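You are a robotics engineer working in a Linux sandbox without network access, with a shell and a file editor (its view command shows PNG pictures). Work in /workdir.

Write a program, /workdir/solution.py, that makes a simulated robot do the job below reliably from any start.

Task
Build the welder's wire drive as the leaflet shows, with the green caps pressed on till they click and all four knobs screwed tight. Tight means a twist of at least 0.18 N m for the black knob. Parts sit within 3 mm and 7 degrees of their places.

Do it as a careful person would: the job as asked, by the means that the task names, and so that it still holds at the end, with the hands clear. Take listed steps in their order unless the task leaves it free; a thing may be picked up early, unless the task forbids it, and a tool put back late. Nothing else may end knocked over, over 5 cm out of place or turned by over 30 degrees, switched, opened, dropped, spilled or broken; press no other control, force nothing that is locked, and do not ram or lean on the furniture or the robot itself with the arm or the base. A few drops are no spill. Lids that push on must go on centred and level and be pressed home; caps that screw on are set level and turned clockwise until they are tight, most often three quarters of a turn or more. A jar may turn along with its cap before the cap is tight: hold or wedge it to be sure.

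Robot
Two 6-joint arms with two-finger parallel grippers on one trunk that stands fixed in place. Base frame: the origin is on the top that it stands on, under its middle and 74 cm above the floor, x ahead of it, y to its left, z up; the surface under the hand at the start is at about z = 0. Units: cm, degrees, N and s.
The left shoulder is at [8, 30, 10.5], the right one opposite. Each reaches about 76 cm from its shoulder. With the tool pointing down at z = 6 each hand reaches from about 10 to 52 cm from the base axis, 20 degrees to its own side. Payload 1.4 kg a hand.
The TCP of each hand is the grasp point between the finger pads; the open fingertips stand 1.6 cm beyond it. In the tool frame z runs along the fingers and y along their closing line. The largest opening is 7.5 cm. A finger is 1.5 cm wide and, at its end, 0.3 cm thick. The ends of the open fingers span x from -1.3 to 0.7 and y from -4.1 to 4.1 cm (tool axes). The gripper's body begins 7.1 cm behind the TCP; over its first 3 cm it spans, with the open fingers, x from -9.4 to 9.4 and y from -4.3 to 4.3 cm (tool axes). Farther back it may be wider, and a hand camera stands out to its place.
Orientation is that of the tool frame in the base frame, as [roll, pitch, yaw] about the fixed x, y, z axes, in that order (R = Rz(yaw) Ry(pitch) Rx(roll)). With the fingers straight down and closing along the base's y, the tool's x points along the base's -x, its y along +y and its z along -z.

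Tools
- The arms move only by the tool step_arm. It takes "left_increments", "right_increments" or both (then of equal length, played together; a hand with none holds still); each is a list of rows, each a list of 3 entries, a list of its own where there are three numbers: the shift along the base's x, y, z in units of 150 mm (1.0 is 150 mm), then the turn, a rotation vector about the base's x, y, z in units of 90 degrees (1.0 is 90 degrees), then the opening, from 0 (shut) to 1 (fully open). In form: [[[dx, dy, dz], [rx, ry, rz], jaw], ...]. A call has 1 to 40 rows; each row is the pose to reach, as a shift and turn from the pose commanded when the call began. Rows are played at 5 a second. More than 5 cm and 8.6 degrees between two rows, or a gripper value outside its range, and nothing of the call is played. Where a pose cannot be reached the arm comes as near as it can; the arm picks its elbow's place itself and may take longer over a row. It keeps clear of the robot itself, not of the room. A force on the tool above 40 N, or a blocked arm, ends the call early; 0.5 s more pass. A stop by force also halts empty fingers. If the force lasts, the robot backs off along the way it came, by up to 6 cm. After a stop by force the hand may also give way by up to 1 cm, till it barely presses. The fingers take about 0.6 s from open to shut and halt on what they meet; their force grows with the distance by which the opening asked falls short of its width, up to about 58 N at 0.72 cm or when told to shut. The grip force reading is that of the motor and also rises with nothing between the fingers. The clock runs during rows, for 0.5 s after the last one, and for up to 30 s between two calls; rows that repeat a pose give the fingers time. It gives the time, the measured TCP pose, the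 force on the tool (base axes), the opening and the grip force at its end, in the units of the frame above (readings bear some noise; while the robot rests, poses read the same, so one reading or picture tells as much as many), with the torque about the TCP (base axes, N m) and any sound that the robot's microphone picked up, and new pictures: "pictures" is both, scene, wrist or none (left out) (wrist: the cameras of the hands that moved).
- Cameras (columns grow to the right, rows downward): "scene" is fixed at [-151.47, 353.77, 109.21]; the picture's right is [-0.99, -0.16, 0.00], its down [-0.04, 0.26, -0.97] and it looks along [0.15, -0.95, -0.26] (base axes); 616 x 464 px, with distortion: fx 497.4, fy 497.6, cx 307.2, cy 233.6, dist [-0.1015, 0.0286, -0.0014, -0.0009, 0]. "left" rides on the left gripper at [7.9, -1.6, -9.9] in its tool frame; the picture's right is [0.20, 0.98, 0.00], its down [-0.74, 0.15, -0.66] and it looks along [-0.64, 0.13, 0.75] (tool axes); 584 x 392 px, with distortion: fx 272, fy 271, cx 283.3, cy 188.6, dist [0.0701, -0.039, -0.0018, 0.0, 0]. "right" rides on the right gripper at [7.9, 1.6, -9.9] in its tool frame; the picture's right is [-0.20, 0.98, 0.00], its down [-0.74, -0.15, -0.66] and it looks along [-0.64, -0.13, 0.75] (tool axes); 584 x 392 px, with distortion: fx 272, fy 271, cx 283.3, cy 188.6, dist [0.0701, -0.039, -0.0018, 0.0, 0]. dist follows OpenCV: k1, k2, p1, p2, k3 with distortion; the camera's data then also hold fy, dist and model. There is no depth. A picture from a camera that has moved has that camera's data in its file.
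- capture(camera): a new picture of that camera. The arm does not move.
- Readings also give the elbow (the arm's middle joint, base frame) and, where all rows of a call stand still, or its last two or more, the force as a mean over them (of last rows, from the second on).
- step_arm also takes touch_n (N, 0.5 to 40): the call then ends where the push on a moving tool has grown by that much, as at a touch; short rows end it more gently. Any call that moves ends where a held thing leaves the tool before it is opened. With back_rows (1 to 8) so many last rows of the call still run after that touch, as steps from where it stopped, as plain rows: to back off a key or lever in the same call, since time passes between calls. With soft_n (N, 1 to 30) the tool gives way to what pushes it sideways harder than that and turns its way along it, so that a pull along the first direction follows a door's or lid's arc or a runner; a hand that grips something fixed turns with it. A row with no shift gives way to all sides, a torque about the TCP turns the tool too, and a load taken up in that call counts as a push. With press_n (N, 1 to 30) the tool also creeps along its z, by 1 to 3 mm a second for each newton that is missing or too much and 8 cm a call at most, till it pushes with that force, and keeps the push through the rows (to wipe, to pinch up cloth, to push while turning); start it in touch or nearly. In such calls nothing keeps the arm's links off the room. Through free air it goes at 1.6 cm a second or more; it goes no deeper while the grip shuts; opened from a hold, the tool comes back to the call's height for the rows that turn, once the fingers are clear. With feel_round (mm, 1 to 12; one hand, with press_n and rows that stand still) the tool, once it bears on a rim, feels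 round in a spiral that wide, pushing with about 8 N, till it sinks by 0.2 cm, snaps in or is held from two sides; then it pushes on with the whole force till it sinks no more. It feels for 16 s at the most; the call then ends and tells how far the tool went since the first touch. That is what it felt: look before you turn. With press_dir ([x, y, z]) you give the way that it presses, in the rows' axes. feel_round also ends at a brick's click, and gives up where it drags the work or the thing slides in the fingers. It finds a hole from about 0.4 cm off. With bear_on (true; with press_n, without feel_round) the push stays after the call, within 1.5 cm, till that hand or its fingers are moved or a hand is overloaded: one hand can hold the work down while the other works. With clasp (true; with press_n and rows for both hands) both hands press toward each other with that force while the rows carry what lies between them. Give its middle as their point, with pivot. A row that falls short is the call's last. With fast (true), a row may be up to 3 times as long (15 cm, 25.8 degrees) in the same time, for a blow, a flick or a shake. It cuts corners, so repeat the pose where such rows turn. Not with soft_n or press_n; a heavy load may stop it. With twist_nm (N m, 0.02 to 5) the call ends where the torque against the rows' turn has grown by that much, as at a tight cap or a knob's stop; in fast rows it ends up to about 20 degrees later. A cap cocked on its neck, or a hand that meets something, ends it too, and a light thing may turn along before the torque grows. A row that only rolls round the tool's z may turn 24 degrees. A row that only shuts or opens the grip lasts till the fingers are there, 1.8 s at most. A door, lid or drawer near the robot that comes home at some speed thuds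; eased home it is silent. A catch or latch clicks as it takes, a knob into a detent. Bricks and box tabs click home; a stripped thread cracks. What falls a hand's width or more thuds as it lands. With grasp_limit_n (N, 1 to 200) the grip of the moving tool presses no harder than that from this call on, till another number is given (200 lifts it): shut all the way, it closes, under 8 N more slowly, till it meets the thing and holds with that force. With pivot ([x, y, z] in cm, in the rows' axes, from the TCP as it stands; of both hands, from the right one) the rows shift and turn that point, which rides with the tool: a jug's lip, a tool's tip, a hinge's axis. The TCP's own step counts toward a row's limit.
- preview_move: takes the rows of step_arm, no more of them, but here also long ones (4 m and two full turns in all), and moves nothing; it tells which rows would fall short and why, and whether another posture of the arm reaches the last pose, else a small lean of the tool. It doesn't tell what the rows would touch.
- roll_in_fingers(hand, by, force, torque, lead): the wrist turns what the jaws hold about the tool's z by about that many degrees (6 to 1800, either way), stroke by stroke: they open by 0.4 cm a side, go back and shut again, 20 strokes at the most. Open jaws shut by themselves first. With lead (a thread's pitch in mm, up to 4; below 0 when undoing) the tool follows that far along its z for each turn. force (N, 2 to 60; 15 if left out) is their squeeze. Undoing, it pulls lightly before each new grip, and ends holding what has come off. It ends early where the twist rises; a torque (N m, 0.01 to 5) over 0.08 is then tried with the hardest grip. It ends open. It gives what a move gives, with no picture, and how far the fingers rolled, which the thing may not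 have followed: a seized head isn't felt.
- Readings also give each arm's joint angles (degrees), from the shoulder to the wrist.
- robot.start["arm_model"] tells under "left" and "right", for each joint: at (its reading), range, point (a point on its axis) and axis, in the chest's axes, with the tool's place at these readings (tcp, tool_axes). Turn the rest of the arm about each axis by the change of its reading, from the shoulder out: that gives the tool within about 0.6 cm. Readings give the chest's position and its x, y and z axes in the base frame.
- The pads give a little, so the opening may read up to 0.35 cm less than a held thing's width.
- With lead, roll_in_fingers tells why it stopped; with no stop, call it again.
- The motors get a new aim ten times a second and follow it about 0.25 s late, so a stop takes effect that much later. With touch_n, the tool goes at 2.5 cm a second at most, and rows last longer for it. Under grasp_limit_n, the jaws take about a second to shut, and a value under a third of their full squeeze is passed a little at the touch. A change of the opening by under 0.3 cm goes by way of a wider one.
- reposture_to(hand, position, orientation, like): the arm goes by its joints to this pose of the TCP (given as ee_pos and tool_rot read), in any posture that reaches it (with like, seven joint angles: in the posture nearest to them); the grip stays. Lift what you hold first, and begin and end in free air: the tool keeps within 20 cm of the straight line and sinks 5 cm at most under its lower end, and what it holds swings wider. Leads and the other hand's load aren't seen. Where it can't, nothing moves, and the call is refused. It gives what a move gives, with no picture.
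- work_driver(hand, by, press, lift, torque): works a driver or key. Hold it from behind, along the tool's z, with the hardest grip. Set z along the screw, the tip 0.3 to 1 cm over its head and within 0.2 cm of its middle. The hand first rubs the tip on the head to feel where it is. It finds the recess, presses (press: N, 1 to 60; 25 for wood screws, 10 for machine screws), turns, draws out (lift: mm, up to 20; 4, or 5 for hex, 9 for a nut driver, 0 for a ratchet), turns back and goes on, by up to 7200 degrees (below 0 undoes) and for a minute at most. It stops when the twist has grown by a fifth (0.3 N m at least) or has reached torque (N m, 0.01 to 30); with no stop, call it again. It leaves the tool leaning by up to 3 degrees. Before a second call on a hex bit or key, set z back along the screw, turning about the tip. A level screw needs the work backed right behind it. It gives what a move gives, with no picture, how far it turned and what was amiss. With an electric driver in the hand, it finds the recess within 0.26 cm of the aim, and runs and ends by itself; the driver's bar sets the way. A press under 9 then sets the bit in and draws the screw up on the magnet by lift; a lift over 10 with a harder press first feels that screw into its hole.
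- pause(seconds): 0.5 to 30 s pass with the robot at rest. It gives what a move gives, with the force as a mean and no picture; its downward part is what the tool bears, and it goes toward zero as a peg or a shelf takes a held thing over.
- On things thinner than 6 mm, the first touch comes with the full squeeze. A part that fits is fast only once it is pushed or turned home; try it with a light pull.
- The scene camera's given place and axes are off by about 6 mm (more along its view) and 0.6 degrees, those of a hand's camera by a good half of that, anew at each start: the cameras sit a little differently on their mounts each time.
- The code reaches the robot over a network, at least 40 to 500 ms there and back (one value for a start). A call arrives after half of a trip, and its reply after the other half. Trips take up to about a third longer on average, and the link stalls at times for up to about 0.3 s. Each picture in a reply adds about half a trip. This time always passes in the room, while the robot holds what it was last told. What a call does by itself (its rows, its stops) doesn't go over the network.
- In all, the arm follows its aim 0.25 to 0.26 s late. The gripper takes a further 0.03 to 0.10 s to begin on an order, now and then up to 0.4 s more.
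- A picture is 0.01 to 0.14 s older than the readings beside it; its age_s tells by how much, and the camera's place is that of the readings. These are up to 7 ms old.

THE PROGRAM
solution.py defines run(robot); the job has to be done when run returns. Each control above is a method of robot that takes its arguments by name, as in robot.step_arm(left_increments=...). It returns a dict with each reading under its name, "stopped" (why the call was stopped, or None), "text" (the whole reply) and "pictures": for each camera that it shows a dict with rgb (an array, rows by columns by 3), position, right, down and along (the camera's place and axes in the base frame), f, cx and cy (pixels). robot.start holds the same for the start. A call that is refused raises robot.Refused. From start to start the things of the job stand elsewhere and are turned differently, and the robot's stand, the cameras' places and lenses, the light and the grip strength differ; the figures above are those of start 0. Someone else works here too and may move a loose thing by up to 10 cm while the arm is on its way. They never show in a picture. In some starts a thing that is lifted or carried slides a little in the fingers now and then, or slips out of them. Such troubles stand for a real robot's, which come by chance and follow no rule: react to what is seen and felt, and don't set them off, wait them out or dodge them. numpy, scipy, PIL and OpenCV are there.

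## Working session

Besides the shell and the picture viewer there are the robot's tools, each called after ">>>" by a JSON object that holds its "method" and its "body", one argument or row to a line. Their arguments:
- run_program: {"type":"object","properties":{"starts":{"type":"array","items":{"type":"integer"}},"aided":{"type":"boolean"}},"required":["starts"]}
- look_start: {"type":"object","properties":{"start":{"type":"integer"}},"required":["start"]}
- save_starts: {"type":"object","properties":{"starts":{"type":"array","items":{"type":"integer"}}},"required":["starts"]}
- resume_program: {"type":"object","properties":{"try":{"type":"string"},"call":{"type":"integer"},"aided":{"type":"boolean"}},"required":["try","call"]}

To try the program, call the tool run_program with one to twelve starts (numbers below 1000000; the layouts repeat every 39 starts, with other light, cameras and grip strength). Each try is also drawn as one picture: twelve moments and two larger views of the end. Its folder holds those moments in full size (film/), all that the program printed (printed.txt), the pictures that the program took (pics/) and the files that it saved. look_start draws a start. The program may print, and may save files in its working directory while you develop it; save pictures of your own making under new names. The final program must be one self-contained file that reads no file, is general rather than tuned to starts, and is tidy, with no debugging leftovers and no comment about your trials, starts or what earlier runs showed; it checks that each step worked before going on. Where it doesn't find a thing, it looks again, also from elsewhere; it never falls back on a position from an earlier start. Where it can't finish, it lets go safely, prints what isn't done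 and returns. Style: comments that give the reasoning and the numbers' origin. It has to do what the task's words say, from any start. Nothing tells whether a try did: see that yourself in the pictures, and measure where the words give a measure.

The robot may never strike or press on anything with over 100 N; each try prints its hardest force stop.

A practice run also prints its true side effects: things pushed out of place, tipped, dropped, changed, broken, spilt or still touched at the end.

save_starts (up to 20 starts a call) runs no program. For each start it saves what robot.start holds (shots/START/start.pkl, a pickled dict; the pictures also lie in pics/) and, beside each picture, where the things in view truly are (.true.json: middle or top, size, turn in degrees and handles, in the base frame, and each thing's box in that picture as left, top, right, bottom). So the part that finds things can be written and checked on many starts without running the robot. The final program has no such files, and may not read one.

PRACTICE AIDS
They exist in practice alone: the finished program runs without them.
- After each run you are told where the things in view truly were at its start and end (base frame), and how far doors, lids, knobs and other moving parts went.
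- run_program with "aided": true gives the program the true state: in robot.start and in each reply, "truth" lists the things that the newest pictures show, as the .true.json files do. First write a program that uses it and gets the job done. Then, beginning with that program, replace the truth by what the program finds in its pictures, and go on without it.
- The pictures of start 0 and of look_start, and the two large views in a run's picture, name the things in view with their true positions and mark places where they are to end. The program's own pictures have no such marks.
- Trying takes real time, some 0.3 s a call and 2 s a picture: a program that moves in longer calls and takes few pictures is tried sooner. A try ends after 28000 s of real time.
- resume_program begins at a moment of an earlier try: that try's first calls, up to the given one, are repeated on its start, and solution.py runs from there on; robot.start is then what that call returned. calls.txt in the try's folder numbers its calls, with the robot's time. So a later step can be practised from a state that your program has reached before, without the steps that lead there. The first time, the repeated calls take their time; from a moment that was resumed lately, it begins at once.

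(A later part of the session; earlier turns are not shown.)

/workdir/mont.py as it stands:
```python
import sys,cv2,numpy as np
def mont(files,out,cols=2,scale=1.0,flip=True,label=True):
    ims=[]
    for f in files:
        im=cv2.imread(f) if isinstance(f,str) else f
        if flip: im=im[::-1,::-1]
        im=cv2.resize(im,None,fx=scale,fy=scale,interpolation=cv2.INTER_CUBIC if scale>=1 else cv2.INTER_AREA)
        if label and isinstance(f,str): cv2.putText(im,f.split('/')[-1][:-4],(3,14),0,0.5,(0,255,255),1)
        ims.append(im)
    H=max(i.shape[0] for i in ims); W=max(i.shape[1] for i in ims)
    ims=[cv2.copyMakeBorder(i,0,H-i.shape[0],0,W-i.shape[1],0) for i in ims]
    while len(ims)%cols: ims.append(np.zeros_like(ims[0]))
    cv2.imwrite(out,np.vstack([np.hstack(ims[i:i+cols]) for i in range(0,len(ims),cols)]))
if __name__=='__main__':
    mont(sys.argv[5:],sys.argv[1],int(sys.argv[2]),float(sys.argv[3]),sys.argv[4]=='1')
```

>>> {"method": "run_program", "body": {
  "starts": [0,8,18,7,23,5],
  "aided": true
}}

```text
start 0: the program ran to its end; ended at 134 s after 137 calls; force stops 0; side effects: none; picture: runs/008_start0/film.png
truly, at the start (base frame, cm): blue pressure arm middle [8.9, 44.4, 1.7], turned -110.0 degrees; yellow wire guide middle [40.8, 56.1, 1.4], turned 104.0 degrees; blue pressure arm middle [44.6, -23.5, 1.7], turned 12.0 degrees; brass pinion middle [29.0, 51.7, 1.9], turned -30.0 degrees; black knob middle [49.2, 55.6, 0.9], turned -47.0 degrees; drive parts board middle [34.5, 40.0, 0.5], turned -90.0 degrees; red tape gun middle [50.9, -35.0, 2.9], turned 0.0 degrees; wire drive body middle [33.5, 15.0, 4.9], turned -90.0 degrees; drive parts board middle [33.8, -9.3, 0.5], turned -91.0 degrees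; leaflet middle [62.9, 9.6, 13.3], turned -91.0 degrees; contact tip box middle [53.5, 70.0, 1.4], turned -90.0 degrees; fixture plate middle [33.5, 15.0, -27.0], turned -90.0 degrees
truly, at the end (base frame, cm): blue pressure arm middle [8.9, 44.4, 1.7], turned -110.0 degrees; red tensioner middle [52.1, 42.8, 1.0], turned -75.0 degrees; black pressure roller middle [18.5, 34.6, 0.6], turned 133.0 degrees; yellow wire guide middle [40.8, 56.1, 1.4], turned 104.0 degrees; white drive gear middle [41.9, -3.1, 1.5], turned -4.0 degrees; blue pressure arm middle [44.6, -23.5, 1.7], turned 12.0 degrees; red tensioner middle [49.8, 0.8, 1.0], turned -170.0 degrees; brass pinion middle [29.0, 51.7, 1.9], turned -30.0 degrees; green axle cap middle [24.2, 29.6, 1.6], turned -62.0 degrees; black knob middle [22.6, 44.1, 1.8], turned -9.0 degrees; black knob middle [49.2, 55.6, 0.9], turned -47.0 degrees; green axle cap middle [34.3, -3.8, 1.6], turned -54.0 degrees; black knob middle [36.0, -12.4, 1.8], turned -17.0 degrees; wire drive body middle [33.5, 15.0, 4.9], turned -90.0 degrees; drive parts board middle [33.8, -9.3, 0.5], turned -91.0 degrees; drive parts board middle [34.5, 40.0, 0.5], turned -90.0 degrees
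4 28.        ] [ 3.28281490e+01 -2.64494587e+00  6.93600578e+01  9.32786542e+01
  9.00018721e+01  1.08570571e-02]
unreachable [23.99 30.   28.  ] [ 1.40746902e-02 -1.62706534e+01  7.99950687e+01  9.62693509e+01
  9.00029818e+01  1.39060764e-02]
unreachable [ 30.99 -30.    28.  ] [ 1.40695601e-02 -2.62842583e+00  6.93329383e+01  9.32983738e+01
  9.00086719e+01  2.08000607e-02]
 None ['right hand out of reach, approached as far as the arm can: row 26 (row 26: the arm would meet the other arm; short by 1.1 cm and 7.0 degrees)']
 None ['right hand out of reach, approached as far as the arm can: row 1 (row 1: the arm would meet the other arm; short by 2.2 cm and 6.0 degrees)']
 None ['right hand out of reach, approached as far as the arm can: row 1 (row 1: the arm would meet the other arm; short by 1.0 cm and 7.0 degrees)']
 None ['right hand out of reach, approached as far as the arm can: row 1 (row 1: the arm would meet the other arm; short by 2.1 cm and 7.0 degrees)']
 None ['right hand out of reach, approached as far as the arm can: row 1 (row 1: the arm would meet the other arm; short by 1.0 cm and 7.0 degrees)']
 None ['right hand out of reach, approached as far as the arm can: row 1 (row 1: the arm would meet the other arm; short by 2.0 cm and 6.0 degrees)']
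 None ['right hand out of reach, approached as far as the arm can: row 2 (row 2: the arm would meet the other arm; short by 0.6 cm and 2.0 degrees)']
 None ['right hand out of reach, approached as far as the arm can: row 1 (row 1: the arm would meet the other arm; short by 0.2 cm and 7.0 degrees)']
 None ['right hand out of reach, approached as far as the arm can: row 1 (row 1: the arm would meet the other arm; short by 0.3 cm and 3.0 degrees)']
 None ['right hand out of reach, approached as far as the arm can: row 1 (row 1: the arm would meet the other arm; short by 1.0 cm and 7.0 degrees)']
 None ['right hand out of reach, approached as far as the arm can: row 1 (row 1: the arm would meet the other arm; short by 0.6 cm and 7.0 degrees)']
 None ['right hand out of reach, approached as far as the arm can: row 1 (row 1: the arm would meet the other arm; short by 0.7 cm and 7.0 degrees)']
unreachable [16.36693568 -7.25534775 28.        ] [ 6.54898770e+01 -2.62842583e+00  6.93329383e+01  9.32983738e+01
  9.00086719e+01  2.08000607e-02]
unreachable [ 23.99 -30.    28.  ] [ 2.23732641e-02 -1.62558479e+01  7.99706177e+01  9.62881175e+01
  9.00115119e+01  2.86031349e-02]
6430.420278549194 94.60289406776428

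start 8: the program ran to its end; ended at 115 s after 84 calls; force stops 0; side effects: none; picture: runs/008_start8/film.png
truly, at the start (base frame, cm): white drive gear middle [28.6, 18.9, 1.5], turned -164.0 degrees; grooved steel roller middle [39.3, 15.0, 1.5], turned 39.0 degrees; blue pressure arm middle [18.1, 39.2, 1.7], turned 101.0 degrees; black pressure roller middle [40.5, 40.7, 0.6], turned 135.0 degrees; yellow wire guide middle [30.7, 39.9, 1.4], turned 169.0 degrees; white drive gear middle [51.7, -39.2, 0.6], turned -8.0 degrees; grooved steel roller middle [47.2, -15.1, 1.5], turned -89.0 degrees; brass pinion middle [37.2, 32.1, 2.1], turned 116.0 degrees; orange middle guide middle [41.9, -37.4, 0.6], turned 179.0 degrees; green axle cap middle [47.6, 14.1, 1.6], turned 14.0 degrees; green axle cap middle [46.2, -6.6, 0.7], turned 97.0 degrees; drive parts board middle [34.5, 25.0, 0.5], turned -90.0 degrees; drive parts board middle [34.5, -25.0, 0.5], turned -90.0 degrees; red tape gun middle [50.9, -50.0, 2.9], turned 0.0 degrees; contact tip box middle [53.5, 55.0, 1.4], turned -90.0 degrees; wire drive body middle [33.5, 0.0, 4.9], turned -90.0 degrees
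truly, at the end (base frame, cm): white drive gear middle [28.6, 18.9, 1.5], turned -164.0 degrees; grooved steel roller middle [39.3, 15.0, 1.5], turned 39.0 degrees; blue pressure arm middle [18.1, 39.2, 1.7], turned 101.0 degrees; red tensioner middle [19.6, 8.8, 1.0], turned -44.0 degrees; black pressure roller middle [40.5, 40.7, 0.6], turned 135.0 degrees; yellow wire guide middle [30.7, 39.9, 1.4], turned 169.0 degrees; white drive gear middle [51.7, -39.2, 0.6], turned -8.0 degrees; grooved steel roller middle [47.2, -15.1, 1.5], turned -89.0 degrees; blue pressure arm middle [14.0, -6.7, 1.7], turned -38.0 degrees; yellow wire guide middle [27.8, -11.9, 0.6], turned 169.0 degrees; brass pinion middle [37.2, 32.1, 2.1], turned 116.0 degrees; orange middle guide middle [41.9, -37.4, 0.6], turned 179.0 degrees; green axle cap middle [47.6, 14.1, 1.6], turned 14.0 degrees; black knob middle [13.5, 17.0, 0.9], turned 95.0 degrees; black knob middle [47.0, 2.0, 0.9], turned -108.0 degrees; green axle cap middle [46.2, -6.6, 0.7], turned 97.0 degrees
38    7.96493114 28.        ] [ 6.18163656e+01 -2.60079079e+00  6.92643718e+01  9.33357330e+01
  8.99971909e+01  2.96477906e-03]
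unreachable [24. 30. 28.] [ 5.41872065e-03 -1.62318836e+01  7.99169489e+01  9.63142488e+01
  8.99975657e+01  3.99445031e-03]
unreachable [ 31. -30.  28.] [ 4.13076549e-03 -2.61209110e+00  6.92774480e+01  9.33300069e+01
  9.00020739e+01  9.26011563e-03]
 None ['right hand out of reach, approached as far as the arm can: row 21 (row 21: the arm would meet the other arm; short by 2.0 cm and 8.0 degrees)']
 None ['right hand out of reach, approached as far as the arm can: row 5 (row 5: the arm would meet the other arm; short by 0.3 cm and 5.0 degrees)']
 None ['right hand out of reach, approached as far as the arm can: row 1 (row 1: the arm would meet the other arm; short by 0.9 cm and 7.0 degrees)']
 None ['right hand out of reach, approached as far as the arm can: row 8 (row 8: the arm would meet the other arm; short by 1.0 cm and 6.0 degrees)']
 None ['right hand out of reach, approached as far as the arm can: row 1 (row 1: the arm would meet the other arm; short by 1.0 cm and 6.0 degrees)']
 None ['right hand out of reach, approached as far as the arm can: row 8 (row 8: the arm would meet the other arm; short by 0.7 cm and 3.0 degrees)']
 None ['right hand out of reach, approached as far as the arm can: row 1 (row 1: the arm would meet the other arm; short by 0.4 cm and 7.0 degrees)']
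 None ['right hand out of reach, approached as far as the arm can: row 1 (row 1: the arm would meet the other arm; short by 0.4 cm and 7.0 degrees)']
 None ['right hand out of reach, approached as far as the arm can: row 2 (row 2: the arm would meet the other arm; short by 0.3 cm and 4.0 degrees)']
 None ['right hand out of reach, approached as far as the arm can: row 3 (row 3: the arm would meet the other arm; short by 0.8 cm and 6.0 degrees)']
 None ['right hand out of reach, approached as far as the arm can: row 1 (row 1: the arm would meet the other arm; short by 0.4 cm and 5.0 degrees)']
 None ['right hand out of reach, approached as far as the arm can: row 1 (row 1: the arm would meet the other arm; short by 0.8 cm and 7.0 degrees)']
unreachable [ 24.3683614  -13.04112919  28.        ] [ 4.27193480e+01 -2.61209110e+00  6.92774480e+01  9.33300069e+01
  9.00020739e+01  9.26011563e-03]
unreachable [ 24. -30.  28.] [ 7.53853972e-03 -1.62418090e+01  7.99254281e+01  9.63117449e+01
  9.00032394e+01  1.24624269e-02]
6408.807527780533 82.68949151039124

start 18: the program ran to its end; ended at 125 s after 105 calls; force stops 0; side effects: none; picture: runs/008_start18/film.png
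truly, at the start (base frame, cm): white drive gear middle [35.8, -9.0, 1.5], turned 76.0 degrees; blue pressure arm middle [28.4, -18.1, 2.6], turned -167.0 degrees; red tensioner middle [42.5, -16.6, 1.9], turned -145.0 degrees; blue pressure arm middle [44.5, -51.9, 2.6], turned -117.0 degrees; brass pinion middle [48.0, -1.6, 2.1], turned -78.0 degrees; black knob middle [48.6, -27.6, 0.9], turned -82.0 degrees; wire drive body middle [33.5, -35.0, 4.9], turned -90.0 degrees; contact tip box middle [53.5, 20.0, 1.4], turned -90.0 degrees; orange spatter blanket middle [24.5, 38.9, 2.3], its own corners [[22.6, 40.0, 0.1], [19.7, 25.6, 2.7], [24.0, 37.9, 6.7], [31.9, 54.5, 0.6]], 24% lying open; leaflet middle [62.5, -35.0, 13.3], turned -90.0 degrees; drive parts board middle [34.5, -10.0, 0.5], turned -90.0 degrees; gas nozzle box middle [61.5, 20.0, 1.8], turned -90.0 degrees; blanket weight middle [32.4, 58.5, 2.3], turned -90.0 degrees; drive roller box middle [69.5, 20.0, 1.6], turned -90.0 degrees; red blanket tray middle [58.0, 55.0, 1.5], turned -90.0 degrees; drive parts board middle [34.5, -60.0, 0.5], turned -90.0 degrees
truly, at the end (base frame, cm): white drive gear middle [35.8, -9.0, 1.5], turned 76.0 degrees; blue pressure arm middle [28.4, -18.1, 2.6], turned -167.0 degrees; red tensioner middle [42.5, -16.6, 1.9], turned -145.0 degrees; white drive gear middle [18.5, -61.3, 1.1], turned -173.0 degrees; black pressure roller middle [52.1, -74.2, 0.6], turned 71.0 degrees; yellow wire guide middle [17.5, -51.1, 0.6], turned 105.0 degrees; orange middle guide middle [39.9, -62.1, 2.3], turned 123.0 degrees; black knob middle [48.6, -27.6, 0.9], turned -82.0 degrees; black knob middle [29.5, -65.9, 1.8], turned 124.0 degrees; wire drive body middle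 [33.5, -35.0, 4.9], turned -90.0 degrees; drive parts board middle [34.5, -10.0, 0.5], turned -90.0 degrees; drive parts board middle [34.5, -60.0, 0.5], turned -90.0 degrees; leaflet middle [62.5, -35.0, 13.3], turned -90.0 degrees; fixture plate middle [33.5, -35.0, -27.0], turned -90.0 degrees
07180969e-01 4.64212192e+00 6.93589441e+01 9.09998163e+01
 9.00012302e+01 8.17398245e-03]
unreachable [ 33.99816893 -29.64978634  25.        ] [6.52209865e-01 4.64155315e+00 6.93353800e+01 9.10137634e+01
 9.00000733e+01 3.78355078e-03]
unreachable [28.   30.03 30.  ] [-4.01990923e-04 -5.32699685e+00  6.58339016e+01  9.94939776e+01
  9.00015538e+01  8.66793709e-03]
unreachable [ 28.   -29.97  30.  ] [-2.70922917e-03 -5.32827512e+00  6.58125290e+01  9.95064426e+01
  9.00002675e+01  4.07985804e-03]
unreachable [28.   30.03 30.  ] [-4.01990923e-04 -5.32699685e+00  6.58339016e+01  9.94939776e+01
  9.00015538e+01  8.66793709e-03]
unreachable [25.05255888 19.03       30.        ] [ 2.99995980e+01 -5.32699685e+00  6.58339016e+01  9.94939776e+01
  9.00015538e+01  8.66793709e-03]
unreachable [17.         10.97744112 30.        ] [ 5.99995980e+01 -5.32699685e+00  6.58339016e+01  9.94939776e+01
  9.00015538e+01  8.66793709e-03]
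unreachable [24.   30.03 28.  ] [ 1.13635912e-04 -1.62607089e+01  7.99829253e+01  9.62786659e+01
  9.00017302e+01  9.15247555e-03]
unreachable [ 28.   -29.97  30.  ] [-2.70922917e-03 -5.32827512e+00  6.58125290e+01  9.95064426e+01
  9.00002675e+01  4.07985804e-03]
unreachable [ 25.05255888 -18.97        30.        ] [ 2.99972908e+01 -5.32827512e+00  6.58125290e+01  9.95064426e+01
  9.00002675e+01  4.07985804e-03]
unreachable [ 17.         -10.91744112  30.        ] [ 5.99972908e+01 -5.32827512e+00  6.58125290e+01  9.95064426e+01
  9.00002675e+01  4.07985804e-03]
unreachable [ 24.   -29.97  28.  ] [-2.39988027e-03 -1.62582812e+01  7.99602489e+01  9.62887288e+01
  9.00003733e+01  4.37054534e-03]
unreachable [31.   30.03 28.  ] [-6.73271362e-04 -2.63071027e+00  6.93416187e+01  9.32899739e+01
  9.00014611e+01  8.41301280e-03]
unreachable [20.80128308  9.88249347 28.        ] [ 5.36966149e+01 -2.63071027e+00  6.93416187e+01  9.32899739e+01
  9.00014611e+01  8.41301280e-03]
unreachable [24.   30.03 28.  ] [ 1.13635912e-04 -1.62607089e+01  7.99829253e+01  9.62786659e+01
  9.00017302e+01  9.15247555e-03]
unreachable [ 31.   -29.97  28.  ] [-2.87196847e-03 -2.63119290e+00  6.93185426e+01  9.33033468e+01
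  9.00002118e+01  3.92693607e-03]
unreachable [ 30.43470857 -35.25630469  28.        ] [-1.22103397e+01 -2.63119290e+00  6.93185426e+01  9.33033468e+01
  9.00002118e+01  3.92693607e-03]
unreachable [ 24.   -29.97  28.  ] [-2.39988027e-03 -1.62582812e+01  7.99602489e+01  9.62887288e+01
  9.00003733e+01  4.37054534e-03]
6408.042169332504 87.54424095153809

start 7: the program ran to its end; ended at 95 s after 84 calls; force stops 0; side effects: none; picture: runs/008_start7/film.png
truly, at the start (base frame, cm): grooved steel roller middle [31.0, 37.4, 0.6], turned -123.0 degrees; blue pressure arm middle [42.3, 11.1, 2.6], turned -107.0 degrees; red tensioner middle [21.8, 36.4, 1.0], turned 103.0 degrees; black pressure roller middle [35.6, 21.7, 1.5], turned -161.0 degrees; white drive gear middle [37.6, -30.4, 1.5], turned 83.0 degrees; grooved steel roller middle [19.7, -30.7, 1.3], turned 148.0 degrees; blue pressure arm middle [29.6, -39.4, 2.6], turned -77.0 degrees; red tensioner middle [42.1, -45.2, 1.0], turned 108.0 degrees; black pressure roller middle [29.1, -46.8, 0.6], turned -99.0 degrees; brass pinion middle [39.8, 30.5, 2.1], turned -13.0 degrees; orange middle guide middle [49.4, -23.6, 0.6], turned 94.0 degrees; black knob middle [34.6, -36.1, 1.8], turned 73.0 degrees; drive parts board middle [34.1, -29.1, 0.5], turned -89.0 degrees; drive parts board middle [34.5, 20.0, 0.5], turned -90.0 degrees; contact tip box middle [53.5, 50.0, 1.4], turned -90.0 degrees; wire drive body middle [33.5, -5.0, 4.9], turned -90.0 degrees
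truly, at the end (base frame, cm): white drive gear middle [28.0, 11.9, 1.5], turned 178.0 degrees; grooved steel roller middle [31.0, 37.4, 0.6], turned -123.0 degrees; blue pressure arm middle [42.3, 11.1, 2.6], turned -107.0 degrees; red tensioner middle [21.8, 36.4, 1.0], turned 103.0 degrees; black pressure roller middle [35.6, 21.7, 1.5], turned -161.0 degrees; grooved steel roller middle [19.7, -30.7, 1.3], turned 148.0 degrees; blue pressure arm middle [29.6, -39.4, 2.6], turned -77.0 degrees; yellow wire guide middle [47.4, 2.1, 1.4], turned 124.0 degrees; brass pinion middle [39.8, 30.5, 2.1], turned -13.0 degrees; orange middle guide middle [49.4, -23.6, 0.6], turned 94.0 degrees; green axle cap middle [13.2, 1.5, 0.7], turned 84.0 degrees; black knob middle [12.0, 18.0, 0.9], turned 97.0 degrees; black knob middle [19.5, 14.7, 1.0], turned -100.0 degrees; wire drive body middle [33.5, -5.0, 4.9], turned -90.0 degrees; drive parts board middle [34.1, -29.1, 0.5], turned -89.0 degrees; drive parts board middle [34.5, 20.0, 0.5], turned -90.0 degrees
truly, parts that move: brown carton left wall turns from 90 (shut) to 0 (open) degrees: 2 at the start, 2 to 2 on the way, 2 at the end
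52783e+00  6.92036511e+01  9.33784707e+01
  9.00069890e+01  1.21797520e-02]
 None ['right hand out of reach, approached as far as the arm can: row 19 (row 19: the arm would meet the other arm; short by 0.3 cm and 5.0 degrees)']
 None ['right hand out of reach, approached as far as the arm can: row 3 (row 3: the arm would meet the other arm; short by 0.4 cm and 8.0 degrees)']
 None ['right hand out of reach, approached as far as the arm can: row 1 (row 1: the arm would meet the other arm; short by 1.0 cm and 7.0 degrees)']
 None ['right hand out of reach, approached as far as the arm can: row 1 (row 1: the arm would meet the other arm; short by 0.4 cm and 7.0 degrees)']
 None ['right hand out of reach, approached as far as the arm can: row 1 (row 1: the arm would meet the other arm; short by 0.8 cm and 7.0 degrees)']
 None ['right hand out of reach, approached as far as the arm can: row 1 (row 1: the arm would meet the other arm; short by 1.3 cm and 7.0 degrees)']
 None ['right hand out of reach, approached as far as the arm can: row 1 (row 1: the arm would meet the other arm; short by 2.4 cm and 6.0 degrees)']
 None ['right hand out of reach, approached as far as the arm can: row 1 (row 1: the arm would meet the other arm; short by 0.6 cm and 7.0 degrees)']
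 None ['right hand out of reach, approached as far as the arm can: row 1 (row 1: the arm would meet the other arm; short by 1.0 cm and 7.0 degrees)']
 None ['right hand out of reach, approached as far as the arm can: row 6 (row 6: the arm would meet the other arm; short by 0.7 cm and 6.0 degrees)']
 None ['right hand out of reach, approached as far as the arm can: row 1 (row 1: the arm would meet the other arm; short by 1.2 cm and 5.0 degrees)']
 None ['right hand out of reach, approached as far as the arm can: row 1 (row 1: the arm would meet the other arm; short by 0.6 cm and 7.0 degrees)']
 None ['right hand out of reach, approached as far as the arm can: row 1 (row 1: the arm would meet the other arm; short by 1.0 cm and 7.0 degrees)']
 None ['right hand out of reach, approached as far as the arm can: row 1 (row 1: the arm would meet the other arm; short by 1.1 cm and 7.0 degrees)']
unreachable [ 23.42557027 -12.07406088  28.        ] [ 4.58571081e+01 -2.58552783e+00  6.92036511e+01  9.33784707e+01
  9.00069890e+01  1.21797520e-02]
unreachable [ 24.01 -30.01  28.  ] [ 1.82402284e-02 -1.62161825e+01  7.98557691e+01  9.63570076e+01
  9.00085131e+01  1.63672830e-02]
6410.251256942749 73.81258082389832

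start 23: the program ran to its end; ended at 86 s after 89 calls; force stops 0; side effects: none; picture: runs/008_start23/film.png
truly, at the start (base frame, cm): red tensioner middle [32.0, -26.7, 1.9], turned 69.0 degrees; blue pressure arm middle [58.5, -72.1, 1.7], turned -123.0 degrees; black knob middle [48.2, -37.0, 0.9], turned -169.0 degrees; black knob middle [47.0, -25.8, 1.8], turned 174.0 degrees; black knob middle [47.8, -53.1, 0.9], turned -131.0 degrees; drive parts board middle [34.5, -20.0, 0.5], turned -90.0 degrees; orange spatter blanket middle [24.5, 28.9, 2.3], its own corners [[22.6, 30.0, 0.1], [19.7, 15.6, 2.7], [24.0, 27.9, 6.7], [31.9, 44.5, 0.6]], 24% lying open; wire drive body middle [33.5, -45.0, 4.9], turned -90.0 degrees; blanket weight middle [32.4, 48.5, 2.3], turned -90.0 degrees; leaflet middle [61.6, -43.1, 13.3], turned -89.0 degrees; contact tip box middle [53.5, 10.0, 1.4], turned -90.0 degrees; red blanket tray middle [58.0, 45.0, 1.5], turned -90.0 degrees; blanket weight middle [25.1, 49.3, 2.3], turned -90.0 degrees; blanket weight middle [17.9, 48.5, 2.3], turned -90.0 degrees; gas nozzle box middle [61.5, 10.0, 1.8], turned -90.0 degrees; weight rack middle [21.5, 57.5, 0.9], turned -90.0 degrees
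truly, at the end (base frame, cm): yellow wire guide middle [19.4, -44.3, 1.4], turned -86.0 degrees; white drive gear middle [27.8, -75.3, 1.5], turned -78.0 degrees; red tensioner middle [28.3, -62.6, 1.9], turned -107.0 degrees; black pressure roller middle [36.5, -85.0, 0.6], turned -170.0 degrees; yellow wire guide middle [22.0, -74.3, 2.3], turned 119.0 degrees; orange middle guide middle [15.7, -55.1, 1.4], turned -8.0 degrees; black knob middle [48.2, -37.0, 0.9], turned -169.0 degrees; green axle cap middle [34.9, -70.4, 1.6], turned -50.0 degrees; wire drive body middle [33.5, -45.0, 4.9], turned -90.0 degrees; drive parts board middle [34.5, -20.0, 0.5], turned -90.0 degrees; drive parts board middle [34.5, -70.0, 0.5], turned -90.0 degrees; leaflet middle [61.6, -43.1, 13.3], turned -89.0 degrees; orange spatter blanket middle [24.5, 28.9, 2.3], its own corners [[22.6, 30.0, 0.1], [19.7, 15.6, 2.7], [24.0, 27.9, 6.7], [31.9, 44.5, 0.6]], 24% lying open; fixture plate middle [33.5, -45.0, -27.0], turned -90.0 degrees; blanket weight middle [32.4, 48.5, 2.3], turned -90.0 degrees
3 25.        ] [5.75796166e-01 4.66841231e+00 6.92657739e+01 9.10693208e+01
 8.99981855e+01 1.38010611e-02]
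unreachable [ 33.9887614  -29.73663716  25.        ] [5.45068426e-01 4.66337665e+00 6.92774342e+01 9.10588209e+01
 9.00029158e+01 1.28129541e-02]
unreachable [27.99 30.   30.  ] [ 2.00100763e-02 -5.28741575e+00  6.57250537e+01  9.95658694e+01
  9.00005119e+01  1.73517165e-02]
unreachable [ 27.99 -30.    30.  ] [ 9.24911863e-03 -5.29340005e+00  6.57358459e+01  9.95571862e+01
  9.00046806e+01  1.55062025e-02]
unreachable [27.99 30.   30.  ] [ 2.00100763e-02 -5.28741575e+00  6.57250537e+01  9.95658694e+01
  9.00005119e+01  1.73517165e-02]
unreachable [25.04255888 19.         30.        ] [ 3.00200101e+01 -5.28741575e+00  6.57250537e+01  9.95658694e+01
  9.00005119e+01  1.73517165e-02]
unreachable [16.99       10.94744112 30.        ] [ 6.00200101e+01 -5.28741575e+00  6.57250537e+01  9.95658694e+01
  9.00005119e+01  1.73517165e-02]
unreachable [23.99 30.   28.  ] [ 2.37166254e-02 -1.62271081e+01  7.98909804e+01  9.63396354e+01
  9.00017797e+01  2.08347796e-02]
unreachable [ 27.99 -30.    30.  ] [ 9.24911863e-03 -5.29340005e+00  6.57358459e+01  9.95571862e+01
  9.00046806e+01  1.55062025e-02]
unreachable [ 25.04255888 -19.          30.        ] [ 3.00092491e+01 -5.29340005e+00  6.57358459e+01  9.95571862e+01
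  9.00046806e+01  1.55062025e-02]
unreachable [ 16.99       -10.94744112  30.        ] [ 6.00092491e+01 -5.29340005e+00  6.57358459e+01  9.95571862e+01
  9.00046806e+01  1.55062025e-02]
unreachable [ 23.99 -30.    28.  ] [ 1.20605626e-02 -1.62320655e+01  7.99003681e+01  9.63313297e+01
  9.00056421e+01  1.81481283e-02]
unreachable [30.99 30.   28.  ] [ 1.80601351e-02 -2.59822610e+00  6.92422071e+01  9.33595262e+01
  8.99998450e+01  1.55193467e-02]
unreachable [30.99 30.   28.  ] [ 1.80601351e-02 -2.59822610e+00  6.92422071e+01  9.33595262e+01
  8.99998450e+01  1.55193467e-02]
unreachable [23.99 30.   28.  ] [ 2.37166254e-02 -1.62271081e+01  7.98909804e+01  9.63396354e+01
  9.00017797e+01  2.08347796e-02]
unreachable [ 30.99 -30.    28.  ] [ 7.77000733e-03 -2.60349338e+00  6.92535473e+01  9.33495780e+01
  9.00041747e+01  1.41162754e-02]
unreachable [ 27.00007053 -43.54905666  28.        ] [-3.28095490e+01 -2.60349338e+00  6.92535473e+01  9.33495780e+01
  9.00041747e+01  1.41162754e-02]
unreachable [ 23.99 -30.    28.  ] [ 1.20605626e-02 -1.62320655e+01  7.99003681e+01  9.63313297e+01
  9.00056421e+01  1.81481283e-02]
6427.760304689407 64.23111724853516

start 5: the program ran to its end; ended at 115 s after 89 calls; force stops 0; side effects: none; picture: runs/008_start5/film.png
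truly, at the start (base frame, cm): white drive gear middle [41.4, -19.5, 1.5], turned -179.0 degrees; blue pressure arm middle [15.8, 5.6, 1.7], turned 130.0 degrees; yellow wire guide middle [18.8, -41.3, 1.4], turned 29.0 degrees; white drive gear middle [17.5, -28.4, 0.6], turned 167.0 degrees; grooved steel roller middle [22.6, -75.2, 0.6], turned 120.0 degrees; blue pressure arm middle [46.6, -57.1, 2.6], turned 148.0 degrees; red tensioner middle [49.8, -67.3, 1.4], turned -55.0 degrees; yellow wire guide middle [21.7, -65.0, 2.3], turned -135.0 degrees; brass pinion middle [33.1, -1.5, 2.1], turned -83.0 degrees; orange middle guide middle [21.9, -50.9, 2.3], turned -113.0 degrees; black knob middle [47.8, -29.6, 0.9], turned -177.0 degrees; green axle cap middle [31.1, -46.2, 0.7], turned -174.0 degrees; black knob middle [47.0, -74.3, 0.9], turned -98.0 degrees; black knob middle [23.8, -58.2, 1.8], turned -177.0 degrees; drive parts board middle [34.5, -60.0, 0.5], turned -90.0 degrees; contact tip box middle [53.5, 20.0, 1.4], turned -90.0 degrees
truly, at the end (base frame, cm): white drive gear middle [41.4, -19.5, 1.5], turned -179.0 degrees; blue pressure arm middle [15.8, 5.6, 1.7], turned 130.0 degrees; red tensioner middle [32.2, -20.1, 1.9], turned -11.0 degrees; yellow wire guide middle [18.8, -41.3, 1.4], turned 29.0 degrees; white drive gear middle [17.5, -28.4, 0.6], turned 167.0 degrees; blue pressure arm middle [46.6, -57.1, 2.6], turned 148.0 degrees; red tensioner middle [49.8, -67.3, 1.4], turned -55.0 degrees; brass pinion middle [33.1, -1.5, 2.1], turned -83.0 degrees; orange middle guide middle [21.9, -50.9, 2.3], turned -113.0 degrees; black knob middle [47.8, -29.6, 0.9], turned -177.0 degrees; black knob middle [47.0, -74.3, 0.9],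 turned -98.0 degrees; black knob middle [23.8, -58.2, 1.8], turned -177.0 degrees; wire drive body middle [33.5, -35.0, 4.9], turned -90.0 degrees; drive parts board middle [34.5, -60.0, 0.5], turned -90.0 degrees; drive parts board middle [34.5, -10.0, 0.5], turned -90.0 degrees; leaflet middle [62.3, -33.0, 13.3], turned -90.0 degrees
] [ 6.26151809e-01  4.68151465e+00  6.92413466e+01  9.10744780e+01
  8.99987798e+01 -1.10114771e-03]
unreachable [ 16.11492868 -56.09915965  25.        ] [-6.88200338e+01  4.67806274e+00  6.92456420e+01  9.10835902e+01
  9.00000929e+01  9.38710473e-03]
unreachable [28.   30.01 30.  ] [ 4.47182648e-04 -5.27253843e+00  6.56994467e+01  9.95704310e+01
  8.99985652e+01 -1.42868150e-03]
unreachable [ 28.   -29.99  30.  ] [ 5.13180318e-03 -5.27442670e+00  6.57017554e+01  9.95799664e+01
  9.00012260e+01  1.11162767e-02]
unreachable [28.   30.01 30.  ] [ 4.47182648e-04 -5.27253843e+00  6.56994467e+01  9.95704310e+01
  8.99985652e+01 -1.42868150e-03]
unreachable [25.05255888 19.01       30.        ] [ 3.00004472e+01 -5.27253843e+00  6.56994467e+01  9.95704310e+01
  8.99985652e+01 -1.42868150e-03]
unreachable [17.         10.95744112 30.        ] [ 6.00004472e+01 -5.27253843e+00  6.56994467e+01  9.95704310e+01
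  8.99985652e+01 -1.42868150e-03]
unreachable [24.   30.01 28.  ] [ 1.05241100e-04 -1.62160108e+01  7.98720945e+01  9.63412556e+01
  8.99984482e+01 -1.74999446e-03]
unreachable [ 28.   -29.99  30.  ] [ 5.13180318e-03 -5.27442670e+00  6.57017554e+01  9.95799664e+01
  9.00012260e+01  1.11162767e-02]
unreachable [ 25.05255888 -18.99        30.        ] [ 3.00051318e+01 -5.27442670e+00  6.57017554e+01  9.95799664e+01
  9.00012260e+01  1.11162767e-02]
unreachable [ 17.         -10.93744112  30.        ] [ 6.00051318e+01 -5.27442670e+00  6.57017554e+01  9.95799664e+01
  9.00012260e+01  1.11162767e-02]
unreachable [ 24.   -29.99  28.  ] [ 6.93689511e-03 -1.62147177e+01  7.98717598e+01  9.63502530e+01
  9.00018434e+01  1.28125259e-02]
unreachable [31.   30.01 28.  ] [ 6.27082003e-04 -2.58352870e+00  6.92165510e+01  9.33643169e+01
  8.99986267e+01 -1.25963508e-03]
unreachable [31.   30.01 28.  ] [ 6.27082003e-04 -2.58352870e+00  6.92165510e+01  9.33643169e+01
  8.99986267e+01 -1.25963508e-03]
unreachable [24.   30.01 28.  ] [ 1.05241100e-04 -1.62160108e+01  7.98720945e+01  9.63412556e+01
  8.99984482e+01 -1.74999446e-03]
unreachable [ 31.   -29.99  28.  ] [ 4.18212612e-03 -2.58631863e+00  6.92201489e+01  9.33734648e+01
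  9.00009012e+01  1.02238628e-02]
unreachable [ 30.43904512 -35.25622005  28.        ] [-1.21561943e+01 -2.58631863e+00  6.92201489e+01  9.33734648e+01
  9.00009012e+01  1.02238628e-02]
unreachable [ 24.   -29.99  28.  ] [ 6.93689511e-03 -1.62147177e+01  7.98717598e+01  9.63502530e+01
  9.00018434e+01  1.28125259e-02]
6407.8875613212585 80.64524149894714
```

```bash
cd /workdir; python - <<'E'
import pickle,collections,numpy as np
from mont import mont
for s in (0,8,18,7,23,5):
    log,shots,start=pickle.load(open(f'runs/008_start{s}/log.pkl','rb'))
    print(s,dict(collections.Counter((x['h'][0],x['tag']) for x in shots)))
    if s==0: mont([(255*(x['pic']['rgb'][:,:,::-1]/255.)**0.7).astype('uint8') for x in shots if x['tag']=='grip']+[x['pic']['rgb'][:,:,::-1] for x in shots if x['tag']=='fingers'][1::3],'pics/m.png',3,1.0,True)
E
```

```text
0 {('l', 'fingers'): 3, ('r', 'fingers'): 3, ('l', 'grip'): 7, ('l', 'survey'): 3, ('r', 'survey'): 3, ('l', 'body'): 16, ('l', 'rep'): 16, ('r', 'body'): 16}
8 {('l', 'fingers'): 3, ('r', 'fingers'): 3, ('l', 'survey'): 3, ('r', 'survey'): 3, ('l', 'body'): 16, ('r', 'body'): 16}
18 {('l', 'fingers'): 3, ('r', 'fingers'): 3, ('l', 'grip'): 7, ('l', 'survey'): 3, ('r', 'survey'): 3, ('r', 'body'): 16, ('r', 'rep'): 16}
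7 {('l', 'fingers'): 3, ('r', 'fingers'): 3, ('l', 'survey'): 3, ('r', 'survey'): 3, ('l', 'body'): 16, ('r', 'body'): 16}
23 {('l', 'fingers'): 3, ('r', 'fingers'): 3, ('l', 'survey'): 3, ('r', 'survey'): 3, ('r', 'body'): 16, ('r', 'rep'): 16}
5 {('l', 'fingers'): 3, ('r', 'fingers'): 3, ('l', 'survey'): 3, ('r', 'survey'): 3, ('r', 'body'): 16, ('r', 'rep'): 16}
```

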